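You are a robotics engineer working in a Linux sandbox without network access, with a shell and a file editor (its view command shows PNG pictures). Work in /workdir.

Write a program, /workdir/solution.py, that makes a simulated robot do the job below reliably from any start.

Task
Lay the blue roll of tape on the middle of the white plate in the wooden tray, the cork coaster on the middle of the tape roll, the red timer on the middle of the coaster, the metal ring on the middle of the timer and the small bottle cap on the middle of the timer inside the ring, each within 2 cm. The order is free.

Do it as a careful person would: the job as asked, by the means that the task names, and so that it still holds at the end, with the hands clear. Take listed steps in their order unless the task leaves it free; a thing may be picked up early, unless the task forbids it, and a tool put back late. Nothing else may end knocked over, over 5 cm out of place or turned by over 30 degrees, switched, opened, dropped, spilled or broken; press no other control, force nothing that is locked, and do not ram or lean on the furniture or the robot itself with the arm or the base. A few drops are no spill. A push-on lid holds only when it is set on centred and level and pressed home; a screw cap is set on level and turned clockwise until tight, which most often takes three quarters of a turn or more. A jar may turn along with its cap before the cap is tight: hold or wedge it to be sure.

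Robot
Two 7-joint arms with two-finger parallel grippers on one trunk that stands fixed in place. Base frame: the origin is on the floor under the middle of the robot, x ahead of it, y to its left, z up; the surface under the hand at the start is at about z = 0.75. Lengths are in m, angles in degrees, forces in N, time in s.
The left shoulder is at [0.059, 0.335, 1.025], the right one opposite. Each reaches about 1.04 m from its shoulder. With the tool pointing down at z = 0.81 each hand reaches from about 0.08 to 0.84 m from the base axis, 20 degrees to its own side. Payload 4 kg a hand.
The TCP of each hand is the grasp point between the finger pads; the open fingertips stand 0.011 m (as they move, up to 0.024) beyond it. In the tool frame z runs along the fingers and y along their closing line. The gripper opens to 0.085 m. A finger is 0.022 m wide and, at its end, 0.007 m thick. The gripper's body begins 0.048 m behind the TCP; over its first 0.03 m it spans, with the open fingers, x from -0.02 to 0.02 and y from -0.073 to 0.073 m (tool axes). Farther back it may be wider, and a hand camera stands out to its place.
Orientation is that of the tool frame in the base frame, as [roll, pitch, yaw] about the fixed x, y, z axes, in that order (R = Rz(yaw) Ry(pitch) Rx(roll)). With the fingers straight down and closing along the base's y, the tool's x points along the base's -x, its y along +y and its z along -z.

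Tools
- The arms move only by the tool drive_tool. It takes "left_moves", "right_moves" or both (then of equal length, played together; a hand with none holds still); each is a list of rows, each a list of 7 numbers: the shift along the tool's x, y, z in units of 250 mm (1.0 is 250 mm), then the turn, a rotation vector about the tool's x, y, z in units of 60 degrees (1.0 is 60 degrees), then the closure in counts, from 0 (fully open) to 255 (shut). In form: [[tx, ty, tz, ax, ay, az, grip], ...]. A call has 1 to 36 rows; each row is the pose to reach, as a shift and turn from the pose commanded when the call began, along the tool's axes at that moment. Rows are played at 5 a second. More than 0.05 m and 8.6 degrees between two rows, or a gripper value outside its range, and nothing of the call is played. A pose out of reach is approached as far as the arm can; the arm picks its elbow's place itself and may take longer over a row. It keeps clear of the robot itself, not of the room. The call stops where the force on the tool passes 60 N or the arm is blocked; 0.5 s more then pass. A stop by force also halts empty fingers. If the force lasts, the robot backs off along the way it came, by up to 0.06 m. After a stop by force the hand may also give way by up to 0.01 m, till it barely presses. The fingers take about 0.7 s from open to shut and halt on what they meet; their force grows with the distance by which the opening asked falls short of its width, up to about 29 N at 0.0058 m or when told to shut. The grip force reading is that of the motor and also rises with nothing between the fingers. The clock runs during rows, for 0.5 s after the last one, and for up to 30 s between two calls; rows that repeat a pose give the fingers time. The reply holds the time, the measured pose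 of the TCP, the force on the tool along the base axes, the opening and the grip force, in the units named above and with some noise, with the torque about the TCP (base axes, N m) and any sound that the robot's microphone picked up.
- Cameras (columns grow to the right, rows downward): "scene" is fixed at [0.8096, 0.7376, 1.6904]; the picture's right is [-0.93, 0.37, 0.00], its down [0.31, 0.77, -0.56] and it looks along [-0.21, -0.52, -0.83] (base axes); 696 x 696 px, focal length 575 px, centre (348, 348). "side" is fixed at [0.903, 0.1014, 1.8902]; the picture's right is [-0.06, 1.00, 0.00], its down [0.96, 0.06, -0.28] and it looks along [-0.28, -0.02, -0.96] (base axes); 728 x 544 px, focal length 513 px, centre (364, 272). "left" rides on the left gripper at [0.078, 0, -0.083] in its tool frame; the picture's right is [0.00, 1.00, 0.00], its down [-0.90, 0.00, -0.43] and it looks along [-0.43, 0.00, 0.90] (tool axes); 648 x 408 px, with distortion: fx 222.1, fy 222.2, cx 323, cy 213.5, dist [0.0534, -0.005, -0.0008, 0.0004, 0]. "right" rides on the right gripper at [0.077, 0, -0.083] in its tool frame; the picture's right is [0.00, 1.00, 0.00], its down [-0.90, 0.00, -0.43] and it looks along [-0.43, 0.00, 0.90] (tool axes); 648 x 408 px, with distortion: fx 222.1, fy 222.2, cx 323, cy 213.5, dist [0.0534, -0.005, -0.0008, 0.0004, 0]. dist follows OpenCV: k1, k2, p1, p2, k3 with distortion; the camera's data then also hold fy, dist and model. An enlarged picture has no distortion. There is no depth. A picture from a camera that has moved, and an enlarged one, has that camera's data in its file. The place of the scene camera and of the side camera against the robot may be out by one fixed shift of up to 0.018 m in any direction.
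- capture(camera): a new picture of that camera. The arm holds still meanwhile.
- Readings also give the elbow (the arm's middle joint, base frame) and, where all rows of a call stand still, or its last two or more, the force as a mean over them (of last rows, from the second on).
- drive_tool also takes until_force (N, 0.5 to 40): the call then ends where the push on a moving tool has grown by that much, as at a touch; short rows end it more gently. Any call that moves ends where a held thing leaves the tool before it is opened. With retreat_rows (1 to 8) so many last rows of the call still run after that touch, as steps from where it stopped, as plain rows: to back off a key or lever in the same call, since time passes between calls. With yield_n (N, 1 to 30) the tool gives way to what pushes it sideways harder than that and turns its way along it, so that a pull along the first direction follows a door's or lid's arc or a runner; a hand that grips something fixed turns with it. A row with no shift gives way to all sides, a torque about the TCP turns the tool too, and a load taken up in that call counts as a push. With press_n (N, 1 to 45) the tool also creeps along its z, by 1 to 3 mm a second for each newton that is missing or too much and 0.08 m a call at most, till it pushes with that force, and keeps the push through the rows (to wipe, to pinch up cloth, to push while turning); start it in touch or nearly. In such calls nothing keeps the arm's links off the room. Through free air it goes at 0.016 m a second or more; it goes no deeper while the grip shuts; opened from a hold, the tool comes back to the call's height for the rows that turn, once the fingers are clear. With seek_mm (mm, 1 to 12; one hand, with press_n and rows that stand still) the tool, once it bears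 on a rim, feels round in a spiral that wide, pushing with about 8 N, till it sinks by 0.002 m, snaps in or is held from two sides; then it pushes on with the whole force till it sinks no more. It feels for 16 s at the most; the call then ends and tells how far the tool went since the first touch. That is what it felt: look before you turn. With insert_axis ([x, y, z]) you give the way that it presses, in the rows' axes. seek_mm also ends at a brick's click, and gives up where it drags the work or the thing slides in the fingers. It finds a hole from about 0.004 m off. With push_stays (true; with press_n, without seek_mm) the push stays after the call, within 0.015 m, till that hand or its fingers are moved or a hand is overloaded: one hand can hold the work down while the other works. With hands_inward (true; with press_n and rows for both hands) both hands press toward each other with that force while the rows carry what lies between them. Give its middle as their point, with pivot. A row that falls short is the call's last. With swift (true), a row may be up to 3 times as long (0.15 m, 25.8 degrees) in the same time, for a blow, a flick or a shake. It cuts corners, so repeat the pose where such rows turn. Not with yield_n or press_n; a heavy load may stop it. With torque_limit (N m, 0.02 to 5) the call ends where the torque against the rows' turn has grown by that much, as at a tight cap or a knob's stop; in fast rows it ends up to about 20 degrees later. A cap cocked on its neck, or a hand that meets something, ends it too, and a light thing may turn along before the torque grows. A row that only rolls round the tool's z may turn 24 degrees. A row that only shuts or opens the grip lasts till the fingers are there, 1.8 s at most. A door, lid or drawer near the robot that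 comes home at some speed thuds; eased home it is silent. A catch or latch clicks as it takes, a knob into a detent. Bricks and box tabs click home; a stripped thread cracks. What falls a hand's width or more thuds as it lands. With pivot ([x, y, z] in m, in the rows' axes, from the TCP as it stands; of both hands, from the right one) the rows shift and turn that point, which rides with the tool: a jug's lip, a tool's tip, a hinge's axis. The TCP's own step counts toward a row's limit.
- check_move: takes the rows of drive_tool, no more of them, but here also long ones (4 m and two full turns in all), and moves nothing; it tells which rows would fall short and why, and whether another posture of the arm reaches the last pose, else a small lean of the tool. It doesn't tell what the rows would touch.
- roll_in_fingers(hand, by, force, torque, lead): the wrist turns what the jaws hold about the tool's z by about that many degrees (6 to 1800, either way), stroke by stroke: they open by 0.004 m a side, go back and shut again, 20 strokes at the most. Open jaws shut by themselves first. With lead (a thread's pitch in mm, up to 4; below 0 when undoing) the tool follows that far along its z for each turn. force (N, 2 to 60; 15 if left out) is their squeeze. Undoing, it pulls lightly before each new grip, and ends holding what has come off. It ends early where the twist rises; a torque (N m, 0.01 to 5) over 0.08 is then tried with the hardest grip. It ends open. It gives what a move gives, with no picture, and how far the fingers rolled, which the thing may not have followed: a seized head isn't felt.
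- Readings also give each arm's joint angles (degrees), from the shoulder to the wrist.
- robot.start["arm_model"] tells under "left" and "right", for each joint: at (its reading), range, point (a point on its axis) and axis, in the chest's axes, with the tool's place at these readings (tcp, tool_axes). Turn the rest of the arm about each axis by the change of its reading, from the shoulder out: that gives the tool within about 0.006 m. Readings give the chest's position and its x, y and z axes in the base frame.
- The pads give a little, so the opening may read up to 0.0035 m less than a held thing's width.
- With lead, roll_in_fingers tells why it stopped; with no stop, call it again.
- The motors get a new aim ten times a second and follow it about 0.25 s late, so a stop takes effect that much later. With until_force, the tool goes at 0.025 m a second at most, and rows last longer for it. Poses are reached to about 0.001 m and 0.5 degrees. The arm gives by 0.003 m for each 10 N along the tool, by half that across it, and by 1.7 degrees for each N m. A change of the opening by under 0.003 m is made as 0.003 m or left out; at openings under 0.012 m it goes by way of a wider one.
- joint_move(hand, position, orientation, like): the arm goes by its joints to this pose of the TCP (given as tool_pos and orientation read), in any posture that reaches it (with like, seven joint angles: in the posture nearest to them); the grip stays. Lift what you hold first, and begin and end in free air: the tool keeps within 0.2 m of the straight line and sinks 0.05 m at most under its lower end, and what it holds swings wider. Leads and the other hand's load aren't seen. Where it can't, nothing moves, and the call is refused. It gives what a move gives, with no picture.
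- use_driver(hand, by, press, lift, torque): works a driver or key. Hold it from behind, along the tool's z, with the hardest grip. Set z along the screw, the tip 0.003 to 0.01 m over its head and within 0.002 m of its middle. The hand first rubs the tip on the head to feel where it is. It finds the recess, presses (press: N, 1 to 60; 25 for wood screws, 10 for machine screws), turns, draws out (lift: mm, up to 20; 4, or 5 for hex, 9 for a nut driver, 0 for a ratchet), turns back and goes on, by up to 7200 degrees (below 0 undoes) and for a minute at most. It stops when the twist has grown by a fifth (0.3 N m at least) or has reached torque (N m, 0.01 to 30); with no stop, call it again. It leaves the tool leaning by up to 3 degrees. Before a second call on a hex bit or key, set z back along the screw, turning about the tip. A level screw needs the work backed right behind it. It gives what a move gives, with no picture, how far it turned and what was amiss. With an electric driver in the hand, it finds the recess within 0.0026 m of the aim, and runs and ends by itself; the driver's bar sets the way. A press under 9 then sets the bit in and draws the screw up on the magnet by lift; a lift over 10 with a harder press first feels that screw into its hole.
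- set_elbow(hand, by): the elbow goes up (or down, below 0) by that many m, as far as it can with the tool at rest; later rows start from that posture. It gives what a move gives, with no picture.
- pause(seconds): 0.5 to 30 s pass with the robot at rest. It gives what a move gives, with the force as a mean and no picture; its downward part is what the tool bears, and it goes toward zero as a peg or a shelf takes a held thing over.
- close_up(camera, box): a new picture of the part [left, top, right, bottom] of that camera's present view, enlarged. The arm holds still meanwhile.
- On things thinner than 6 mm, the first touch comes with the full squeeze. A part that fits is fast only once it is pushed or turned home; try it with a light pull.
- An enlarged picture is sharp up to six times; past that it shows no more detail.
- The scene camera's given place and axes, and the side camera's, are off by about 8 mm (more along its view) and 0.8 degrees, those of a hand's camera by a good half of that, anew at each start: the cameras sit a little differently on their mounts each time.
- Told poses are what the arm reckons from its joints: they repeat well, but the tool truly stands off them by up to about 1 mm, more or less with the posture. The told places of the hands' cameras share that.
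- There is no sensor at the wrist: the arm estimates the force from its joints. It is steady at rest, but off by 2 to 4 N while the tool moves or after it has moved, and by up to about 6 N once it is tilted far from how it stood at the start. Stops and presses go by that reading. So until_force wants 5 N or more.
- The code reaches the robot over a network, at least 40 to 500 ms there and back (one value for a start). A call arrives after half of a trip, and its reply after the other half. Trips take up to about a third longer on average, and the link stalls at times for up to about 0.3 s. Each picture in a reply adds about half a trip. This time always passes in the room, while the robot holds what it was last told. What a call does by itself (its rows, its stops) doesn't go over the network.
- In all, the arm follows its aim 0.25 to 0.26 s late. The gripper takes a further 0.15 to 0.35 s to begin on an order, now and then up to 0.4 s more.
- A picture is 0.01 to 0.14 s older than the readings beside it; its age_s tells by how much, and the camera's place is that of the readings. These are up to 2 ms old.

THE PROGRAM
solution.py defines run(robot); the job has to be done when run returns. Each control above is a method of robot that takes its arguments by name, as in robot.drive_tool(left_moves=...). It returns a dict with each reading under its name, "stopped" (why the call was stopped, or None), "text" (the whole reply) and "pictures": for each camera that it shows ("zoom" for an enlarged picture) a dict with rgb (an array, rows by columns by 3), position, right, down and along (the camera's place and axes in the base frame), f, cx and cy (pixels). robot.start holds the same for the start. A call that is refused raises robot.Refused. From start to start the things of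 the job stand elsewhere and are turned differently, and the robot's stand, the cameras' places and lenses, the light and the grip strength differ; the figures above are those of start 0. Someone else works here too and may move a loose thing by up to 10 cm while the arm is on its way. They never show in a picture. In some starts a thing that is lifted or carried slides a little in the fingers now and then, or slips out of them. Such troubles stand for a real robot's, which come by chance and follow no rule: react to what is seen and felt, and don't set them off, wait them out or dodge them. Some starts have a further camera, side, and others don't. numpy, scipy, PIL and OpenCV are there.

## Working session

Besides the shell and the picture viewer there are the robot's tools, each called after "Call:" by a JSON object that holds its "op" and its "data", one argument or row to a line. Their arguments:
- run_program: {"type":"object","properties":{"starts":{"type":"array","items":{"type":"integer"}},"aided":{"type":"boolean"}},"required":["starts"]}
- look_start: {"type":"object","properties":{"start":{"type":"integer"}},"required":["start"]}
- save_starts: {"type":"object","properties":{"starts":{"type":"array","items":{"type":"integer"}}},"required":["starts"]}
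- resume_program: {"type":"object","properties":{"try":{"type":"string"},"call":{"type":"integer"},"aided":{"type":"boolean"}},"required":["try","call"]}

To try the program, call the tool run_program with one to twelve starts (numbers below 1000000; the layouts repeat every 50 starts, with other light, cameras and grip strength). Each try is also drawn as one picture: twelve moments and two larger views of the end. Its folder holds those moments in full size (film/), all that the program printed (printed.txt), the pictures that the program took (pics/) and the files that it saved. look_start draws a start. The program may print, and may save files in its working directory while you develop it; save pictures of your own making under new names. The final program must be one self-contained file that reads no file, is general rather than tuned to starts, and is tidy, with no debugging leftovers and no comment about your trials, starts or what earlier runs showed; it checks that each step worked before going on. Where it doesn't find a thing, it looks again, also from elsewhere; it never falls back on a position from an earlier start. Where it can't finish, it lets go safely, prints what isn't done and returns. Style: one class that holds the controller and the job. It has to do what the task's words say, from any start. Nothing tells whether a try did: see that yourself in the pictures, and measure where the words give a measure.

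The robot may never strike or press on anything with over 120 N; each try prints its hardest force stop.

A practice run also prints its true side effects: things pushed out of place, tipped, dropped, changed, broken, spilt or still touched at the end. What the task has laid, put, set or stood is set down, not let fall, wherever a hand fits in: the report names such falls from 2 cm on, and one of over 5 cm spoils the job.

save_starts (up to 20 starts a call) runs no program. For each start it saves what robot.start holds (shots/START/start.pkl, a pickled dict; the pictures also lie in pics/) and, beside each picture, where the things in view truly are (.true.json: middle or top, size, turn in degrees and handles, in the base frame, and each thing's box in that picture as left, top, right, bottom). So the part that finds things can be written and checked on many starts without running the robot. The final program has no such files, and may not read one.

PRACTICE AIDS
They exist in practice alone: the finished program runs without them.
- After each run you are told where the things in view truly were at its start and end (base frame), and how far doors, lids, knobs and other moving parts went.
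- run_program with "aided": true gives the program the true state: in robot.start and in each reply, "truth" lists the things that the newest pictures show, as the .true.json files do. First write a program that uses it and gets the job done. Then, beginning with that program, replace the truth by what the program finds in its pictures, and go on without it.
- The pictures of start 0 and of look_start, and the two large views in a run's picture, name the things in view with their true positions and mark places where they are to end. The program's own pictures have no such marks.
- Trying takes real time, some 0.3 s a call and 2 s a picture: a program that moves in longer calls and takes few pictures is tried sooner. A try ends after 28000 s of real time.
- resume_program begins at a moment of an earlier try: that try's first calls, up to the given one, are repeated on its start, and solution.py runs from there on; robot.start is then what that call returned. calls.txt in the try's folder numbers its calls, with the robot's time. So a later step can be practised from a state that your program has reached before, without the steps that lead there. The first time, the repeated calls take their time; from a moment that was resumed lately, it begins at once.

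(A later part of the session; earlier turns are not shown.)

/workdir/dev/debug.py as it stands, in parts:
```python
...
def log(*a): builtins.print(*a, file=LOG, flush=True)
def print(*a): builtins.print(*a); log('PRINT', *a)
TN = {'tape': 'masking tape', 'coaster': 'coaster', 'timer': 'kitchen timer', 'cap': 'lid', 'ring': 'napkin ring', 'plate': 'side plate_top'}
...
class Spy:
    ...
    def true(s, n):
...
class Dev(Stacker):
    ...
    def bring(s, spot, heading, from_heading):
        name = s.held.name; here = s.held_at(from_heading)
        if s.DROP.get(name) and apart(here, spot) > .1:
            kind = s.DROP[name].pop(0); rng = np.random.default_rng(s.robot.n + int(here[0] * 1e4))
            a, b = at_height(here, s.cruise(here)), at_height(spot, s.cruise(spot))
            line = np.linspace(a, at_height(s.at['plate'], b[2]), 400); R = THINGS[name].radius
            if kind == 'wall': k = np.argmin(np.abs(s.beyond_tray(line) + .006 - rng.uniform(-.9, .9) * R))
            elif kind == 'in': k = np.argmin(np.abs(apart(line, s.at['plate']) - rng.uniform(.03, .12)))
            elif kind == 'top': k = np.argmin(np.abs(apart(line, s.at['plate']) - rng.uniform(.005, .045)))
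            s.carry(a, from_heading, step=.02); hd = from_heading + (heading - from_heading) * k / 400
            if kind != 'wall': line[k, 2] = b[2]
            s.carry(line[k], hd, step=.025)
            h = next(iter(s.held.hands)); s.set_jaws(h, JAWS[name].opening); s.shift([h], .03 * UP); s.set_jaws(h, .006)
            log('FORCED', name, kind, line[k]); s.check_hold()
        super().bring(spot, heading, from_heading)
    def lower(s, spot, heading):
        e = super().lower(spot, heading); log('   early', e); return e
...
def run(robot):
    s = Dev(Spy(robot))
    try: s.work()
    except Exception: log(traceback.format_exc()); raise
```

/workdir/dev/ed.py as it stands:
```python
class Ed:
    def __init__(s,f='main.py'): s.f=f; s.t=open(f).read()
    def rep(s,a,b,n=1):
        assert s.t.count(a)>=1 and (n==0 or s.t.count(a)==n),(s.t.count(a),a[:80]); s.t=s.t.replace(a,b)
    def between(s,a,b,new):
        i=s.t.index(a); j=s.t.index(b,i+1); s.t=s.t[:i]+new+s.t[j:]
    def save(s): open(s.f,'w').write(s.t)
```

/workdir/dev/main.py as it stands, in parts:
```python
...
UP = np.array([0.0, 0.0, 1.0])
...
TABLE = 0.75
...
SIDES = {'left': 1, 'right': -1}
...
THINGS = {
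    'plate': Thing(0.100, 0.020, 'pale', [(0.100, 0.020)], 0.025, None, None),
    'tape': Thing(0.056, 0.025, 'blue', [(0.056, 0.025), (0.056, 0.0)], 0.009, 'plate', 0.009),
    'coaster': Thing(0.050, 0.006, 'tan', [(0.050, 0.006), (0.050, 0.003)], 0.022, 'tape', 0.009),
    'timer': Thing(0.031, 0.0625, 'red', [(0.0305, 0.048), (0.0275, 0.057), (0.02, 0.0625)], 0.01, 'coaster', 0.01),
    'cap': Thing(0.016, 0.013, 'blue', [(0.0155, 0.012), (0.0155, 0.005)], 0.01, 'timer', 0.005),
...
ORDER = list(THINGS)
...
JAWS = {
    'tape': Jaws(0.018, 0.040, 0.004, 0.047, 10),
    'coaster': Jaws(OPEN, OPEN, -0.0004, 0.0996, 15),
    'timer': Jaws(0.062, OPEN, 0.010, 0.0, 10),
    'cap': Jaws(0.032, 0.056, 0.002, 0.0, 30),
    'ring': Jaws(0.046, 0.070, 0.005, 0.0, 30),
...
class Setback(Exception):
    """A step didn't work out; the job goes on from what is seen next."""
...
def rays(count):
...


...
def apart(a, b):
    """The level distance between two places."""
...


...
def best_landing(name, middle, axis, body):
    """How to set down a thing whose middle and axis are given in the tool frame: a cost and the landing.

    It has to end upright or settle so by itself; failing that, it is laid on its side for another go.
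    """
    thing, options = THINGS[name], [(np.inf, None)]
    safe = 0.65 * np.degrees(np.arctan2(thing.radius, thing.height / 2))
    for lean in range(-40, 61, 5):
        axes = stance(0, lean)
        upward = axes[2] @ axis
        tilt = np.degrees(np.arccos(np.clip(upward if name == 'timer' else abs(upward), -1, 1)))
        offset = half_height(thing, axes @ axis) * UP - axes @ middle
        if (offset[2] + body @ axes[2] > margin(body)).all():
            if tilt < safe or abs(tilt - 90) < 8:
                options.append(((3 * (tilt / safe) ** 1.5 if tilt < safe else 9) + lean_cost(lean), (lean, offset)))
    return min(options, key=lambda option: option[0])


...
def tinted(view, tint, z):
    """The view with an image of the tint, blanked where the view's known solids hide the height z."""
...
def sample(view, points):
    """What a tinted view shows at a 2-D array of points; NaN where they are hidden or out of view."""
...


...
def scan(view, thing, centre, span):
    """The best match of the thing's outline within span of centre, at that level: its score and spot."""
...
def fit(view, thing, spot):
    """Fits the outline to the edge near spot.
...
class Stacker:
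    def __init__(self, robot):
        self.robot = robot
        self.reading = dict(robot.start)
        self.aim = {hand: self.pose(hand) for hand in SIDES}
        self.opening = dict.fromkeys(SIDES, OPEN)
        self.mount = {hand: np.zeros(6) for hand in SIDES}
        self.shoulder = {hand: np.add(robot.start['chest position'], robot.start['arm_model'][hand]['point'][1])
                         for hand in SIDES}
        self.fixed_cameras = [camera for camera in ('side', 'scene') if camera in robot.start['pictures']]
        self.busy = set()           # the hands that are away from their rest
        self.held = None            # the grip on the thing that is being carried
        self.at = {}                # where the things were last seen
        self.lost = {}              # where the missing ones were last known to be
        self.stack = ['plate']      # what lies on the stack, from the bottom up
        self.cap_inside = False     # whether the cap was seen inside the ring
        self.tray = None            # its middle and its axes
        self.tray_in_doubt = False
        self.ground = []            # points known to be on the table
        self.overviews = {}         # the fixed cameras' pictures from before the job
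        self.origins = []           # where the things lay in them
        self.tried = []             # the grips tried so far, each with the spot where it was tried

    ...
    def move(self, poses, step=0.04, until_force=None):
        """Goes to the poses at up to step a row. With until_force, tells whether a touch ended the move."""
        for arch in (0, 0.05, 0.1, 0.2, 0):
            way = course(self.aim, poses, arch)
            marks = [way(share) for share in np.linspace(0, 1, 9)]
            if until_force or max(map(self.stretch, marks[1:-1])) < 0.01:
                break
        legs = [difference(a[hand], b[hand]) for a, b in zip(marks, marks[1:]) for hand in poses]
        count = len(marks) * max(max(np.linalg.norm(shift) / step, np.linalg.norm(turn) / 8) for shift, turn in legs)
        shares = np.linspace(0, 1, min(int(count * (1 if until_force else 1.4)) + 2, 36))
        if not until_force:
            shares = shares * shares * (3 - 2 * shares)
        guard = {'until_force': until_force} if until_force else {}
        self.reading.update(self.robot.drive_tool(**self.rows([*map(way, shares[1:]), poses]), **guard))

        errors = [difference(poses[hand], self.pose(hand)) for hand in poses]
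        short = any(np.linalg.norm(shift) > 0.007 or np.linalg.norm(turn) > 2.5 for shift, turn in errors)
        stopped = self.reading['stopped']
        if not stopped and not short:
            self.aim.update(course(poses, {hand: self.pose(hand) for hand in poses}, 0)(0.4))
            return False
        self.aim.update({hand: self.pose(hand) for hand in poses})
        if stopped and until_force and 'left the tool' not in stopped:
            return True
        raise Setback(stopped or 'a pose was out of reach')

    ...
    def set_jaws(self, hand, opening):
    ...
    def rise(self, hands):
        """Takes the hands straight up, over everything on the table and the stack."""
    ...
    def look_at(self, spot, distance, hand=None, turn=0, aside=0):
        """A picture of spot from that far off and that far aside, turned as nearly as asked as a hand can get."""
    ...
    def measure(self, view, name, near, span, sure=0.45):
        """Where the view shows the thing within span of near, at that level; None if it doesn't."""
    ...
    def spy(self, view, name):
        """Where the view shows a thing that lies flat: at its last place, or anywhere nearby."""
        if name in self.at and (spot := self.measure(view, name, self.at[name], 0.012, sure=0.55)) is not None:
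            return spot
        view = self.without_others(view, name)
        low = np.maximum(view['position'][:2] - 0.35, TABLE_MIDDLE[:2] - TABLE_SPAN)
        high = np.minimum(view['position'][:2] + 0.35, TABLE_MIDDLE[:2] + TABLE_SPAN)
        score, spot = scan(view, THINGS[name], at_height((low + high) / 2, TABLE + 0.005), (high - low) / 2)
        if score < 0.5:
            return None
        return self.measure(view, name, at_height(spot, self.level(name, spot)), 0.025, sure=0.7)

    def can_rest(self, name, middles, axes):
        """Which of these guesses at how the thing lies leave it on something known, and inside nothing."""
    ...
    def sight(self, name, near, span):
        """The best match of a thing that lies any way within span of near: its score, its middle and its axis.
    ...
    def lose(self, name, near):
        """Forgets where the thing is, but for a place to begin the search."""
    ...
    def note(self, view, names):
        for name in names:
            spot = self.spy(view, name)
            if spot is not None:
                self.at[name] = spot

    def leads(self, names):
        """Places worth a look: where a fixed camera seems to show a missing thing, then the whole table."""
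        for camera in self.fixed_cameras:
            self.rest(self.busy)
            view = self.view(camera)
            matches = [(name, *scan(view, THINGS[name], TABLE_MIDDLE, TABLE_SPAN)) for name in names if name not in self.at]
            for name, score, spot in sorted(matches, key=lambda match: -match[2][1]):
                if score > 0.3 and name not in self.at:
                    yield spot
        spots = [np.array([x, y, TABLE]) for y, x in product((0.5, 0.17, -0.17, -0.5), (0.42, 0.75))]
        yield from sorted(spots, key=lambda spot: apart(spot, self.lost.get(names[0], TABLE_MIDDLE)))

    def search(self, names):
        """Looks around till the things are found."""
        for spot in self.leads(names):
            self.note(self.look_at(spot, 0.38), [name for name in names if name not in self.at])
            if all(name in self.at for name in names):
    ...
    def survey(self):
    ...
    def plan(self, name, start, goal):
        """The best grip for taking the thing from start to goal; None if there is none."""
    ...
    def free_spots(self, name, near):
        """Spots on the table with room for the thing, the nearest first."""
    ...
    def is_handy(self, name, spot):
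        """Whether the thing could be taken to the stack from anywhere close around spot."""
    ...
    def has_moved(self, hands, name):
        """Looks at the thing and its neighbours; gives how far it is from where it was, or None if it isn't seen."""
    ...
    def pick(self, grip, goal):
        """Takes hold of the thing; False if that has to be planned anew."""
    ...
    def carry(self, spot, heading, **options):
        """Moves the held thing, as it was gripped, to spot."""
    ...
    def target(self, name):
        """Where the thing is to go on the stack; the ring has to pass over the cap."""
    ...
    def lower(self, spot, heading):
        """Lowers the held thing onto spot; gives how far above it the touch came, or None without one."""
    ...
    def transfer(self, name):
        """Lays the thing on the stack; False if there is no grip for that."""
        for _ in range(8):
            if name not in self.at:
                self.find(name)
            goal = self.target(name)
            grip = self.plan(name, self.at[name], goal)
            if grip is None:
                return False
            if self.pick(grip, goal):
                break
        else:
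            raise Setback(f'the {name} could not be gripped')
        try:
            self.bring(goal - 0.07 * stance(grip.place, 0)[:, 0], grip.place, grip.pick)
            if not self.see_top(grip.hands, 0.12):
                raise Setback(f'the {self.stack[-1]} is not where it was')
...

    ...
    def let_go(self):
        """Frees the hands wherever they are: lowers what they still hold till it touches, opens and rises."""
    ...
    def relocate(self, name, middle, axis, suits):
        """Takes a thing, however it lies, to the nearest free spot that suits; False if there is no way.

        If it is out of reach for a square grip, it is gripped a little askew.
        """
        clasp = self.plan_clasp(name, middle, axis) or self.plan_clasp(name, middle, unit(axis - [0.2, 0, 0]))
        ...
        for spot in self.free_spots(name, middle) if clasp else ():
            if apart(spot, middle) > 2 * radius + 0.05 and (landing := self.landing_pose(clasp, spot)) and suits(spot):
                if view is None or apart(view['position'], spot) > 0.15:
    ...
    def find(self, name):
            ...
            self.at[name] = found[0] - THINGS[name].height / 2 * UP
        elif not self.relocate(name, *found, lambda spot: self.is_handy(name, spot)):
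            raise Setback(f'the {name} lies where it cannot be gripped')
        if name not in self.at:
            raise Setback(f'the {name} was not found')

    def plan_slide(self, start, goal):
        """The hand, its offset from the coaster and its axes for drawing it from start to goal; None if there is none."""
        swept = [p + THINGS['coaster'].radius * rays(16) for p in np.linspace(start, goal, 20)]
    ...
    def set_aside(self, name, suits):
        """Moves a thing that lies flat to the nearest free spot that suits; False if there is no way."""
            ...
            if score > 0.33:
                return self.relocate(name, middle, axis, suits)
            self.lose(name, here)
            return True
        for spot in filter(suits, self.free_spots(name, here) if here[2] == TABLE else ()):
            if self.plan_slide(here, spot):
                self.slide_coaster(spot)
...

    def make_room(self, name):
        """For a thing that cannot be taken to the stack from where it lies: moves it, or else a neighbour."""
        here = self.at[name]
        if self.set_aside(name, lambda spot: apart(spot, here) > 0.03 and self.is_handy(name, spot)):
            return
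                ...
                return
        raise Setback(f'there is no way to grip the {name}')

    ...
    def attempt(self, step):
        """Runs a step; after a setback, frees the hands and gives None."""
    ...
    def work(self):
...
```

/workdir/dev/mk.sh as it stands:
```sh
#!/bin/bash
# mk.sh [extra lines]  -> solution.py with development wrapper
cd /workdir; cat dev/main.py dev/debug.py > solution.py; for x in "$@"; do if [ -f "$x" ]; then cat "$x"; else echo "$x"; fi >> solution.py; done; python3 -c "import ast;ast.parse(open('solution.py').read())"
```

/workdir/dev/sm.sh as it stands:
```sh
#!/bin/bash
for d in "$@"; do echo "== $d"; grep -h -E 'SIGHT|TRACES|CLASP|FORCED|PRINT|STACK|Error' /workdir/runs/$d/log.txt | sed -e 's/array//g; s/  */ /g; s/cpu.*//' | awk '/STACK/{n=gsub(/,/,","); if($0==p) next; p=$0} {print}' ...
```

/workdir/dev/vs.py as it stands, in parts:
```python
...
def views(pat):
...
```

View /workdir/dev/m.png

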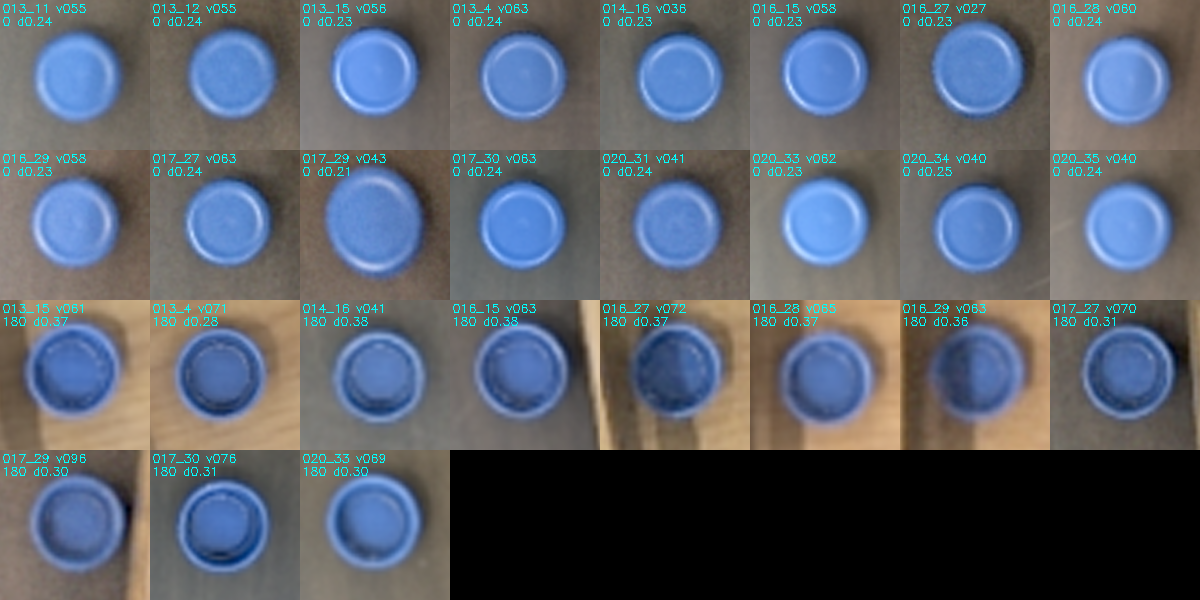

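```bash
cd /workdir/dev; python3 - <<'E'
from ed import Ed
e=Ed()
e.rep('''def is_bare(view, spot, radius):''','''def is_hollow(view, spot):
    """Whether the cap at spot, seen from above, shows its inside: a dark band between its rim and its middle."""
    circles = spot + THINGS['cap'].height * UP + np.array([0.005, 0.0122, 0.0146])[:, None, None] * rays(24)
    inner, band, rim = np.median(sample(tinted(view, 'pale', spot[2]), circles), axis=1)
    return band < (inner + rim) / 2 - 0.08


def is_bare(view, spot, radius):''')
e.save()
E
cat > q6.py <<'E'
from vs import *
res={0:[],180:[]}
for d in sorted(glob.glob('/workdir/runs/0[12][0-9]_*')):
    if d.split('/')[-1][:3]<'013': continue
    for v in views(d.split('/')[-1]):
        t=v['tilt']['cap']; T=v['T']['cap']
        if t in res and v['camera'] in SIDES and T is not None and apart(T,v['position'])<.05 and v['held'] is None and T[2]<.77 and .15<v['position'][2]-T[2]<.33:
            spot=fit(v,THINGS['cap'],scan(v,THINGS['cap'],T,.01)[1])[0]
            circles = spot + THINGS['cap'].height * UP + np.array([0.005, 0.0122, 0.0146])[:, None, None] * rays(24)
            i,b,r=np.median(sample(tinted(v,'pale',spot[2]),circles),axis=1); res[t].append(b-(i+r)/2)
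np.set_printoptions(precision=2)
for t in res: print(t,np.sort(res[t]))
E
python3 q6.py
```

```text
0 [0.27 0.28 0.28 0.28 0.28 0.29 0.29 0.29 0.3  0.3  0.3  0.31 0.31 0.32 0.32 0.32 0.32 0.32 0.33 0.33 0.33 0.33 0.33 0.34 0.34 0.34 0.34 0.34 0.35 0.35 0.35 0.35 0.35
 0.35 0.36 0.36 0.37 0.39]
180 [-0.76 -0.68 -0.58 -0.55 -0.55 -0.54 -0.54 -0.54 -0.53 -0.52 -0.51 -0.49 -0.48 -0.48 -0.47 -0.46 -0.45 -0.43 -0.43 -0.41 -0.41 -0.41 -0.4  -0.39 -0.38 -0.37 -0.35 -0.35
 -0.34 -0.34 -0.31 -0.26 -0.23 -0.23 -0.22 -0.22 -0.21 -0.19 -0.17 -0.16 -0.14 -0.14 -0.13]
```

```bash
cd /workdir/dev; python3 - <<'E'
from ed import Ed
e=Ed()
e.rep("    return band < (inner + rim) / 2 - 0.08\n","    return band < (inner + rim) / 2\n")
e.rep("upward if name == 'timer' else abs(upward)","upward if name in ('timer', 'cap') else abs(upward)")
e.rep('''        """Takes a thing, however it lies, to the nearest free spot that suits; False if there is no way.

        If it is out of reach for a square grip, it is gripped a little askew.
        """''','''        """Takes a thing, however it lies, to the nearest free spot that suits; gives its new axis, or None if there is no way.

        If it is out of reach for a square grip, it is gripped a little askew.
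        """''')
e.rep('''                    break
        else:
            return False
        (hand,), (position, axes) = clasp.hands, clasp.pose''','''                    break
        else:
            return None
        (hand,), (position, axes) = clasp.hands, clasp.pose''')
e.rep('''        self.at[name] = spot
        return True

    def find(self, name):''','''        self.at[name] = spot
        return landing[1] @ axes.T @ axis

    def right_cap(self):
        """Turns the cap back over if it lies open side up: first onto its edge, and from there onto its rim."""
        spot = self.at['cap']
        view = self.look_at(spot, 0.2)
        seen = self.measure(view, 'cap', spot, 0.02)
        if seen is None or not is_hollow(view, seen):
            return
        self.turnovers += 1
        top = self.relocate('cap', seen + THINGS['cap'].height / 2 * UP, -UP, self.is_handy)
        if top is not None:
            score, middle, axis = self.sight('cap', self.at['cap'], 0.05)
            if score < 0.33 or axis is UP or self.relocate('cap', middle, axis * np.sign(axis @ top), self.is_handy) is None:
                self.lose('cap', middle)

    def find(self, name):''')
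e.rep('''        elif not self.relocate(name, *found, lambda spot: self.is_handy(name, spot)):''','''        elif self.relocate(name, *found, self.is_handy) is None:''')
e.rep('''            raise Setback(f'the {name} was not found')
''','''            raise Setback(f'the {name} was not found')
        if name == 'cap' and self.turnovers < 2:
            self.right_cap()
''')
e.rep("and suits(spot):","and suits(name, spot):")
e.rep("return self.relocate(name, middle, axis, suits)","return self.relocate(name, middle, axis, suits) is not None")
e.rep('''        for spot in filter(suits, self.free_spots(name, here) if here[2] == TABLE else ()):
            if self.plan_slide(here, spot):''','''        for spot in self.free_spots(name, here) if here[2] == TABLE else ():
            if suits(name, spot) and self.plan_slide(here, spot):''')
e.between("        if self.set_aside(name, lambda spot","        raise Setback(f'there is no way to grip",'''
        def suits(moved, spot):
            return apart(spot, here) > (0.03 if moved == name else 0.25) and self.is_handy(moved, spot)

        loose = [other for other in self.at if other not in (name, *self.stack) and apart(self.at[other], here) < 0.25]
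        for moved in [name, *sorted(loose, key=lambda other: apart(self.at[other], here))]:
            if self.set_aside(moved, suits):
                return
''')
e.rep('''        self.tray = None   ''','''        self.turnovers = 0          # how often the cap has been turned back over
        self.tray = None   ''')
e.rep('''        for _ in range(8):
            if name not in self.at:
                self.find(name)
            goal = self.target(name)
''','''        for _ in range(8):
            if name not in self.at:
                self.find(name)
                continue
            goal = self.target(name)
''')
e.save()
e=Ed('debug.py')
e.rep("            elif kind == 'top':","            elif kind == 'table': k = np.argmin(np.abs(apart(line, a) - rng.uniform(0, .06)))\n            elif kind == 'top':")
e.rep("def lower(s, spot, heading):","def right_cap(s):\n        log('FLIP begin', s.robot.T['lid'].get('tilt')); super().right_cap(); log('FLIP end')\n    def lower(s, spot, heading):")
e.rep("    try: s.work()\n","    try: s.work(); log('FLIP final', {n: s.robot.T.get(TN[n], {}).get('tilt') for n in TN})\n")
e.save()
E
sed -i 's/SIGHT|TRACES/SIGHT|FLIP|TRACES/' sm.sh; sed -n '/def make_room/,/the job/p' main.py
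cat > x_cap.py <<'E'
def run(robot):
    s = Dev(Spy(robot)); s.survey(); rng = np.random.default_rng(int(s.at['cap'][1] * 1e4))
    for n in ORDER[1:4]: s.__dict__.setdefault('x', 0)
    for k in range(NTRY):
        try:
            grip = s.plan('cap', s.at['cap'], s.target('tape'))
            if grip is None: log('FLIP nogrip'); s.make_room('cap'); continue
            if not s.pick(grip, s.target('tape')): continue
            s.carry(s.at['cap'] + .1 * UP, grip.pick); h = next(iter(grip.hands)); s.set_jaws(h, JAWS['cap'].opening); s.held = None
            s.lose('cap', s.at['cap']); s.rise([h])
            for _ in range(4):
                if 'cap' not in s.at: s.turnovers = 0; s.attempt(lambda: s.find('cap'))
            s.has_moved([], 'cap') if 0 else None
            v = s.look_at(s.at['cap'], .25); log('FLIP result', s.robot.T['lid'].get('tilt'), (1e3 * (s.robot.true('cap') - s.at['cap'])).round(0))
        except Setback as e: log('PRINT', e); s.let_go()
E
./mk.sh dev/x_cap.py "NTRY=5"
```

```text
    def make_room(self, name):
        """For a thing that cannot be taken to the stack from where it lies: moves it, or else a neighbour."""
        here = self.at[name]

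        def suits(moved, spot):
            return apart(spot, here) > (0.03 if moved == name else 0.25) and self.is_handy(moved, spot)

        loose = [other for other in self.at if other not in (name, *self.stack) and apart(self.at[other], here) < 0.25]
        for moved in [name, *sorted(loose, key=lambda other: apart(self.at[other], here))]:
            if self.set_aside(moved, suits):
                return
        raise Setback(f'there is no way to grip the {name}')

    # ------------------------------------------------------------ the job
```

Call:
{"op": "run_program", "data": {
  "starts": [33,28],
  "aided": true
}}

```text
start 33: the program ran to its end; ended at 667 s after 404 calls; force stops 0; side effects: water bottle/cap was dropped, not set down; picture: runs/021_start33/film.png
truly, at the start (base frame, m): masking tape middle [0.556, 0.515, 0.762], turned -77.0 degrees; side plate top [0.73, -0.094, 0.765], turned -90.0 degrees; coaster middle [0.401, -0.215, 0.753], turned -132.0 degrees; kitchen timer middle [0.486, -0.48, 0.767], turned -41.0 degrees; coaster top [0.401, -0.215, 0.756], turned -132.0 degrees; napkin ring middle [0.393, 0.084, 0.764], turned 65.0 degrees; dial middle [0.486, -0.48, 0.798], turned to 0.0 degrees (shut 0.0, open 355.0); lid middle [0.77, 0.256, 0.756], turned -90.0 degrees; side plate middle [0.73, -0.094, 0.769], turned -90.0 degrees; wooden tray middle [0.73, -0.094, 0.781], turned -90.0 degrees; marker pen middle [0.817, -0.503, 0.759], turned -110.0 degrees
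truly, at the end (base frame, m): masking tape middle [0.556, 0.515, 0.762], turned -77.0 degrees; side plate top [0.73, -0.094, 0.765], turned -90.0 degrees; coaster middle [0.401, -0.215, 0.753], turned -132.0 degrees; kitchen timer middle [0.486, -0.48, 0.767], turned -41.0 degrees; coaster top [0.401, -0.215, 0.756], turned -132.0 degrees; napkin ring middle [0.393, 0.084, 0.764], turned 65.0 degrees; dial middle [0.486, -0.48, 0.798], turned to 0.0 degrees (shut 0.0, open 355.0); lid middle [0.531, 0.332, 0.756], turned 156.0 degrees
truly, parts that move: dial turns from 0 (shut) to 355 (open) degrees: 0 at the start, 0 to 0 on the way, 0 at the end; box end flap turns from 0 (shut) to 90 (open) degrees: 0 at the start, 0 to 0 on the way, 0 at the end

start 28: the program ran to its end; ended at 643 s after 402 calls; force stops 0; side effects: water bottle/cap was dropped, not set down; picture: runs/021_start28/film.png
truly, at the start (base frame, m): masking tape middle [0.72, 0.601, 0.762], turned -73.0 degrees; side plate top [0.78, 0.109, 0.765], turned -90.0 degrees; coaster middle [0.536, 0.144, 0.753], turned 44.0 degrees; kitchen timer middle [0.886, -0.248, 0.767], turned -41.0 degrees; coaster top [0.536, 0.144, 0.756], turned 44.0 degrees; napkin ring middle [0.432, 0.354, 0.764], turned -142.0 degrees; dial middle [0.886, -0.248, 0.798], turned to 0.0 degrees (shut 0.0, open 355.0); lid middle [0.82, 0.459, 0.756], turned -90.0 degrees; side plate middle [0.78, 0.109, 0.769], turned -90.0 degrees
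truly, at the end (base frame, m): masking tape middle [0.72, 0.601, 0.762], turned -73.0 degrees; side plate top [0.78, 0.109, 0.765], turned -90.0 degrees; coaster middle [0.536, 0.144, 0.753], turned 44.0 degrees; kitchen timer middle [0.886, -0.248, 0.767], turned -41.0 degrees; coaster top [0.536, 0.144, 0.756], turned 44.0 degrees; napkin ring middle [0.432, 0.354, 0.764], turned -142.0 degrees; dial middle [0.886, -0.248, 0.798], turned to 0.0 degrees (shut 0.0, open 355.0); lid middle [0.574, 0.423, 0.756], turned -62.0 degrees; side plate middle [0.78, 0.109, 0.769], turned -90.0 degrees; wooden tray middle [0.78, 0.109, 0.781], turned -90.0 degrees
truly, parts that move: dial turns from 0 (shut) to 355 (open) degrees: 0 at the start, 0 to 0 on the way, 0 at the end; box end flap turns from 0 (shut) to 90 (open) degrees: 0 at the start, 0 to 0 on the way, 0 at the end
```

```bash
cd /workdir/dev; ./sm.sh 021_start33 021_start28 | grep -v TRACES
```

```text
== 021_start33
SIGHT cap [0.77 0.24 0.78] 0.06 -> 1.00 [0.771 0.225 0.756] [0. 0. 1.] true [0.77 0.226 0.756] 180 err [ 1. -1. 0.]
FLIP begin 180
CLASP cap ['left'] 0.032 0.054 head -15 lean 50 roll -0 [0.7509 0.2303 0.7745] land (-35, ([ 0.016 , -0. , 0.0394]))
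SIGHT cap [0.69 0.21 0.75] 0.05 -> 0.62 [0.69 0.212 0.764] [0.19 0.98 0.02] true [0.689 0.212 0.766] 90 err [ 1. 0. -2.]
CLASP cap ['left'] 0.032 0.054 head -101 lean -10 roll 4 [0.6909 0.2094 0.7786] land (45, ([-0.0106, 0. , 0.0253]))
FLIP end
FLIP result 0 [-2. 7. -0.]
SIGHT cap [0.78 0.35 0.78] 0.06 -> 1.00 [0.778 0.361 0.756] [0. 0. 1.] true [0.776 0.362 0.756] 180 err [ 2. -1. 0.]
FLIP begin 180
CLASP cap ['left'] 0.032 0.054 head 0 lean 50 roll 0 [0.7566 0.3615 0.7745] land (-35, ([0.016 , 0. , 0.0394]))
SIGHT cap [0.69 0.36 0.75] 0.05 -> 0.59 [0.689 0.358 0.763] [ 0.06 -1. 0.04] true [0.688 0.359 0.766] 90 err [ 1. -1. -3.]
CLASP cap ['left'] 0.032 0.054 head 94 lean -10 roll 3 [0.6878 0.3608 0.7779] land (45, ([-0.0106, 0. , 0.0255]))
FLIP end
FLIP result 0 [-2. -1. -0.]
SIGHT cap [0.63 0.29 0.78] 0.06 -> 1.00 [0.63 0.299 0.756] [0. 0. 1.] true [0.628 0.3 0.756] 0 err [ 2. -1. 0.]
FLIP begin 0
FLIP end
FLIP result 0 [-2. 1. -0.]
SIGHT cap [0.65 0.31 0.78] 0.06 -> 1.00 [0.648 0.322 0.756] [0. 0. 1.] true [0.646 0.323 0.756] 180 err [ 2. -1. 0.]
FLIP begin 180
CLASP cap ['left'] 0.032 0.054 head -75 lean -30 roll -0 [0.6511 0.3109 0.7772] land (55, ([-0.0196, -0. , 0.0302]))
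SIGHT cap [0.6 0.39 0.75] 0.05 -> 0.62 [0.598 0.394 0.763] [0.82 0.56 0.03] true [0.596 0.393 0.766] 90 err [ 2. 1. -3.]
CLASP cap ['left'] 0.032 0.054 head 34 lean -10 roll 4 [0.5995 0.3959 0.7779] land (40, ([-0.0096, -0. , 0.0265]))
FLIP end
FLIP result 0 [-9. 1. -0.]
SIGHT cap [0.54 0.32 0.78] 0.06 -> 1.00 [0.533 0.331 0.756] [0. 0. 1.] true [0.531 0.332 0.756] 0 err [ 2. -1. 0.]
FLIP begin 0
FLIP end
FLIP result 0 [-2. 1. -0.]
== 021_start28
SIGHT cap [0.82 0.43 0.78] 0.06 -> 1.00 [0.82 0.428 0.756] [0. 0. 1.] true [0.821 0.429 0.756] 0 err [-1. -1. 0.]
FLIP begin 0
FLIP end
FLIP result 0 [ 1. 1. -0.]
SIGHT cap [0.83 0.38 0.78] 0.06 -> 1.00 [0.824 0.386 0.756] [0. 0. 1.] true [0.825 0.387 0.756] 180 err [-1. -1. 0.]
FLIP begin 180
CLASP cap ['left'] 0.032 0.054 head -45 lean 50 roll -0 [0.8086 0.401 0.7745] land (-35, ([0.016 , 0. , 0.0394]))
SIGHT cap [0.69 0.42 0.75] 0.05 -> 0.63 [0.689 0.421 0.765] [-0.14 0.99 0.02] true [0.69 0.421 0.766] 90 err [-1. 0. -1.]
CLASP cap ['left'] 0.032 0.054 head -82 lean -10 roll -7 [0.6873 0.4184 0.7799] land (45, ([-0.0106, 0. , 0.0253]))
FLIP end
FLIP result 0 [-5. 8. -0.]
SIGHT cap [0.64 0.48 0.78] 0.06 -> 1.00 [0.63 0.485 0.756] [0. 0. 1.] true [0.631 0.487 0.756] 180 err [-1. -2. 0.]
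FLIP begin 180
CLASP cap ['left'] 0.032 0.054 head 90 lean -30 roll 0 [0.6299 0.4971 0.7772] land (55, ([-0.0196, -0. , 0.0302]))
SIGHT cap [0.57 0.42 0.75] 0.05 -> 0.58 [0.567 0.419 0.766] [0.57 0.82 0.02] true [0.569 0.419 0.766] 90 err [-2. -0. -0.]
CLASP cap ['left'] 0.032 0.054 head 55 lean -20 roll -5 [0.5708 0.4225 0.7797] land (35, ([-0.0086, 0. , 0.0266]))
FLIP end
FLIP result 0 [ 2. -1. -0.]
SIGHT cap [0.63 0.39 0.78] 0.06 -> 1.00 [0.62 0.398 0.756] [0. 0. 1.] true [0.621 0.4 0.756] 180 err [-1. -2. 0.]
FLIP begin 180
CLASP cap ['left'] 0.032 0.054 head 75 lean -30 roll 0 [0.6231 0.4097 0.7772] land (55, ([-0.0196, 0. , 0.0302]))
SIGHT cap [0.63 0.48 0.75] 0.05 -> 0.60 [0.628 0.479 0.765] [0.53 0.85 0.02] true [0.63 0.479 0.766] 90 err [-2. -0. -1.]
CLASP cap ['left'] 0.032 0.054 head 58 lean -10 roll -2 [0.6296 0.4809 0.7796] land (40, ([-0.0096, -0. , 0.0265]))
FLIP end
FLIP result 0 [-3. 1. -0.]
SIGHT cap [0.58 0.42 0.78] 0.06 -> 1.00 [0.572 0.422 0.756] [0. 0. 1.] true [0.574 0.423 0.756] 0 err [-2. -1. 0.]
FLIP begin 0
FLIP end
FLIP result 0 [ 2. 1. -0.]
```

```bash
cd /workdir; ls; ls dev; wc -l dev/main.py; cat dev/mk.sh; cat dev/sm.sh
```

```text
dev
pics
runs
shots
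solution.py
start0
base.py
common.py
debug.py
e.py
e1.py
e2.py
e3.py
e4.py
ed.py
ev1.py
ev2.py
f2.py
f3.out
f3.py
f4.py
fall.py
g.py
hg.py
hm.py
js.py
js2.py
m.png
m1.png
m_scene0.png
m_scene12.png
m_scene24.png
m_scene36.png
m_side.png
main.py
main_v1.py
main_v2.py
main_v3.py
main_v4.py
main_v5.py
mk.sh
mont.py
o1.txt
o2.txt
p2.out
p2.py
p3.py
p4.py
pinch.py
plantest.py
q1.py
q2.py
q3.py
q4.py
q5.py
q6.py
recs.py
rv.py
see.py
slips.py
sm.sh
st.pk
st.py
t1.py
t2.py
tray.pk
vs.py
x_cap.py
x_drop.py
x_pinch.py
1360 dev/main.py
#!/bin/bash
# mk.sh [extra lines]  -> solution.py with development wrapper
cd /workdir; cat dev/main.py dev/debug.py > solution.py; for x in "$@"; do if [ -f "$x" ]; then cat "$x"; else echo "$x"; fi >> solution.py; done; python3 -c "import ast;ast.parse(open('solution.py').read())"
#!/bin/bash
for d in "$@"; do echo "== $d"; grep -h -E 'SIGHT|FLIP|TRACES|CLASP|FORCED|PRINT|STACK|Error' /workdir/runs/$d/log.txt | sed -e 's/array//g; s/  */ /g; s/cpu.*//' | awk '/STACK/{n=gsub(/,/,","); if($0==p) next; p=$0} {print}' | cut -c1-170; done
```

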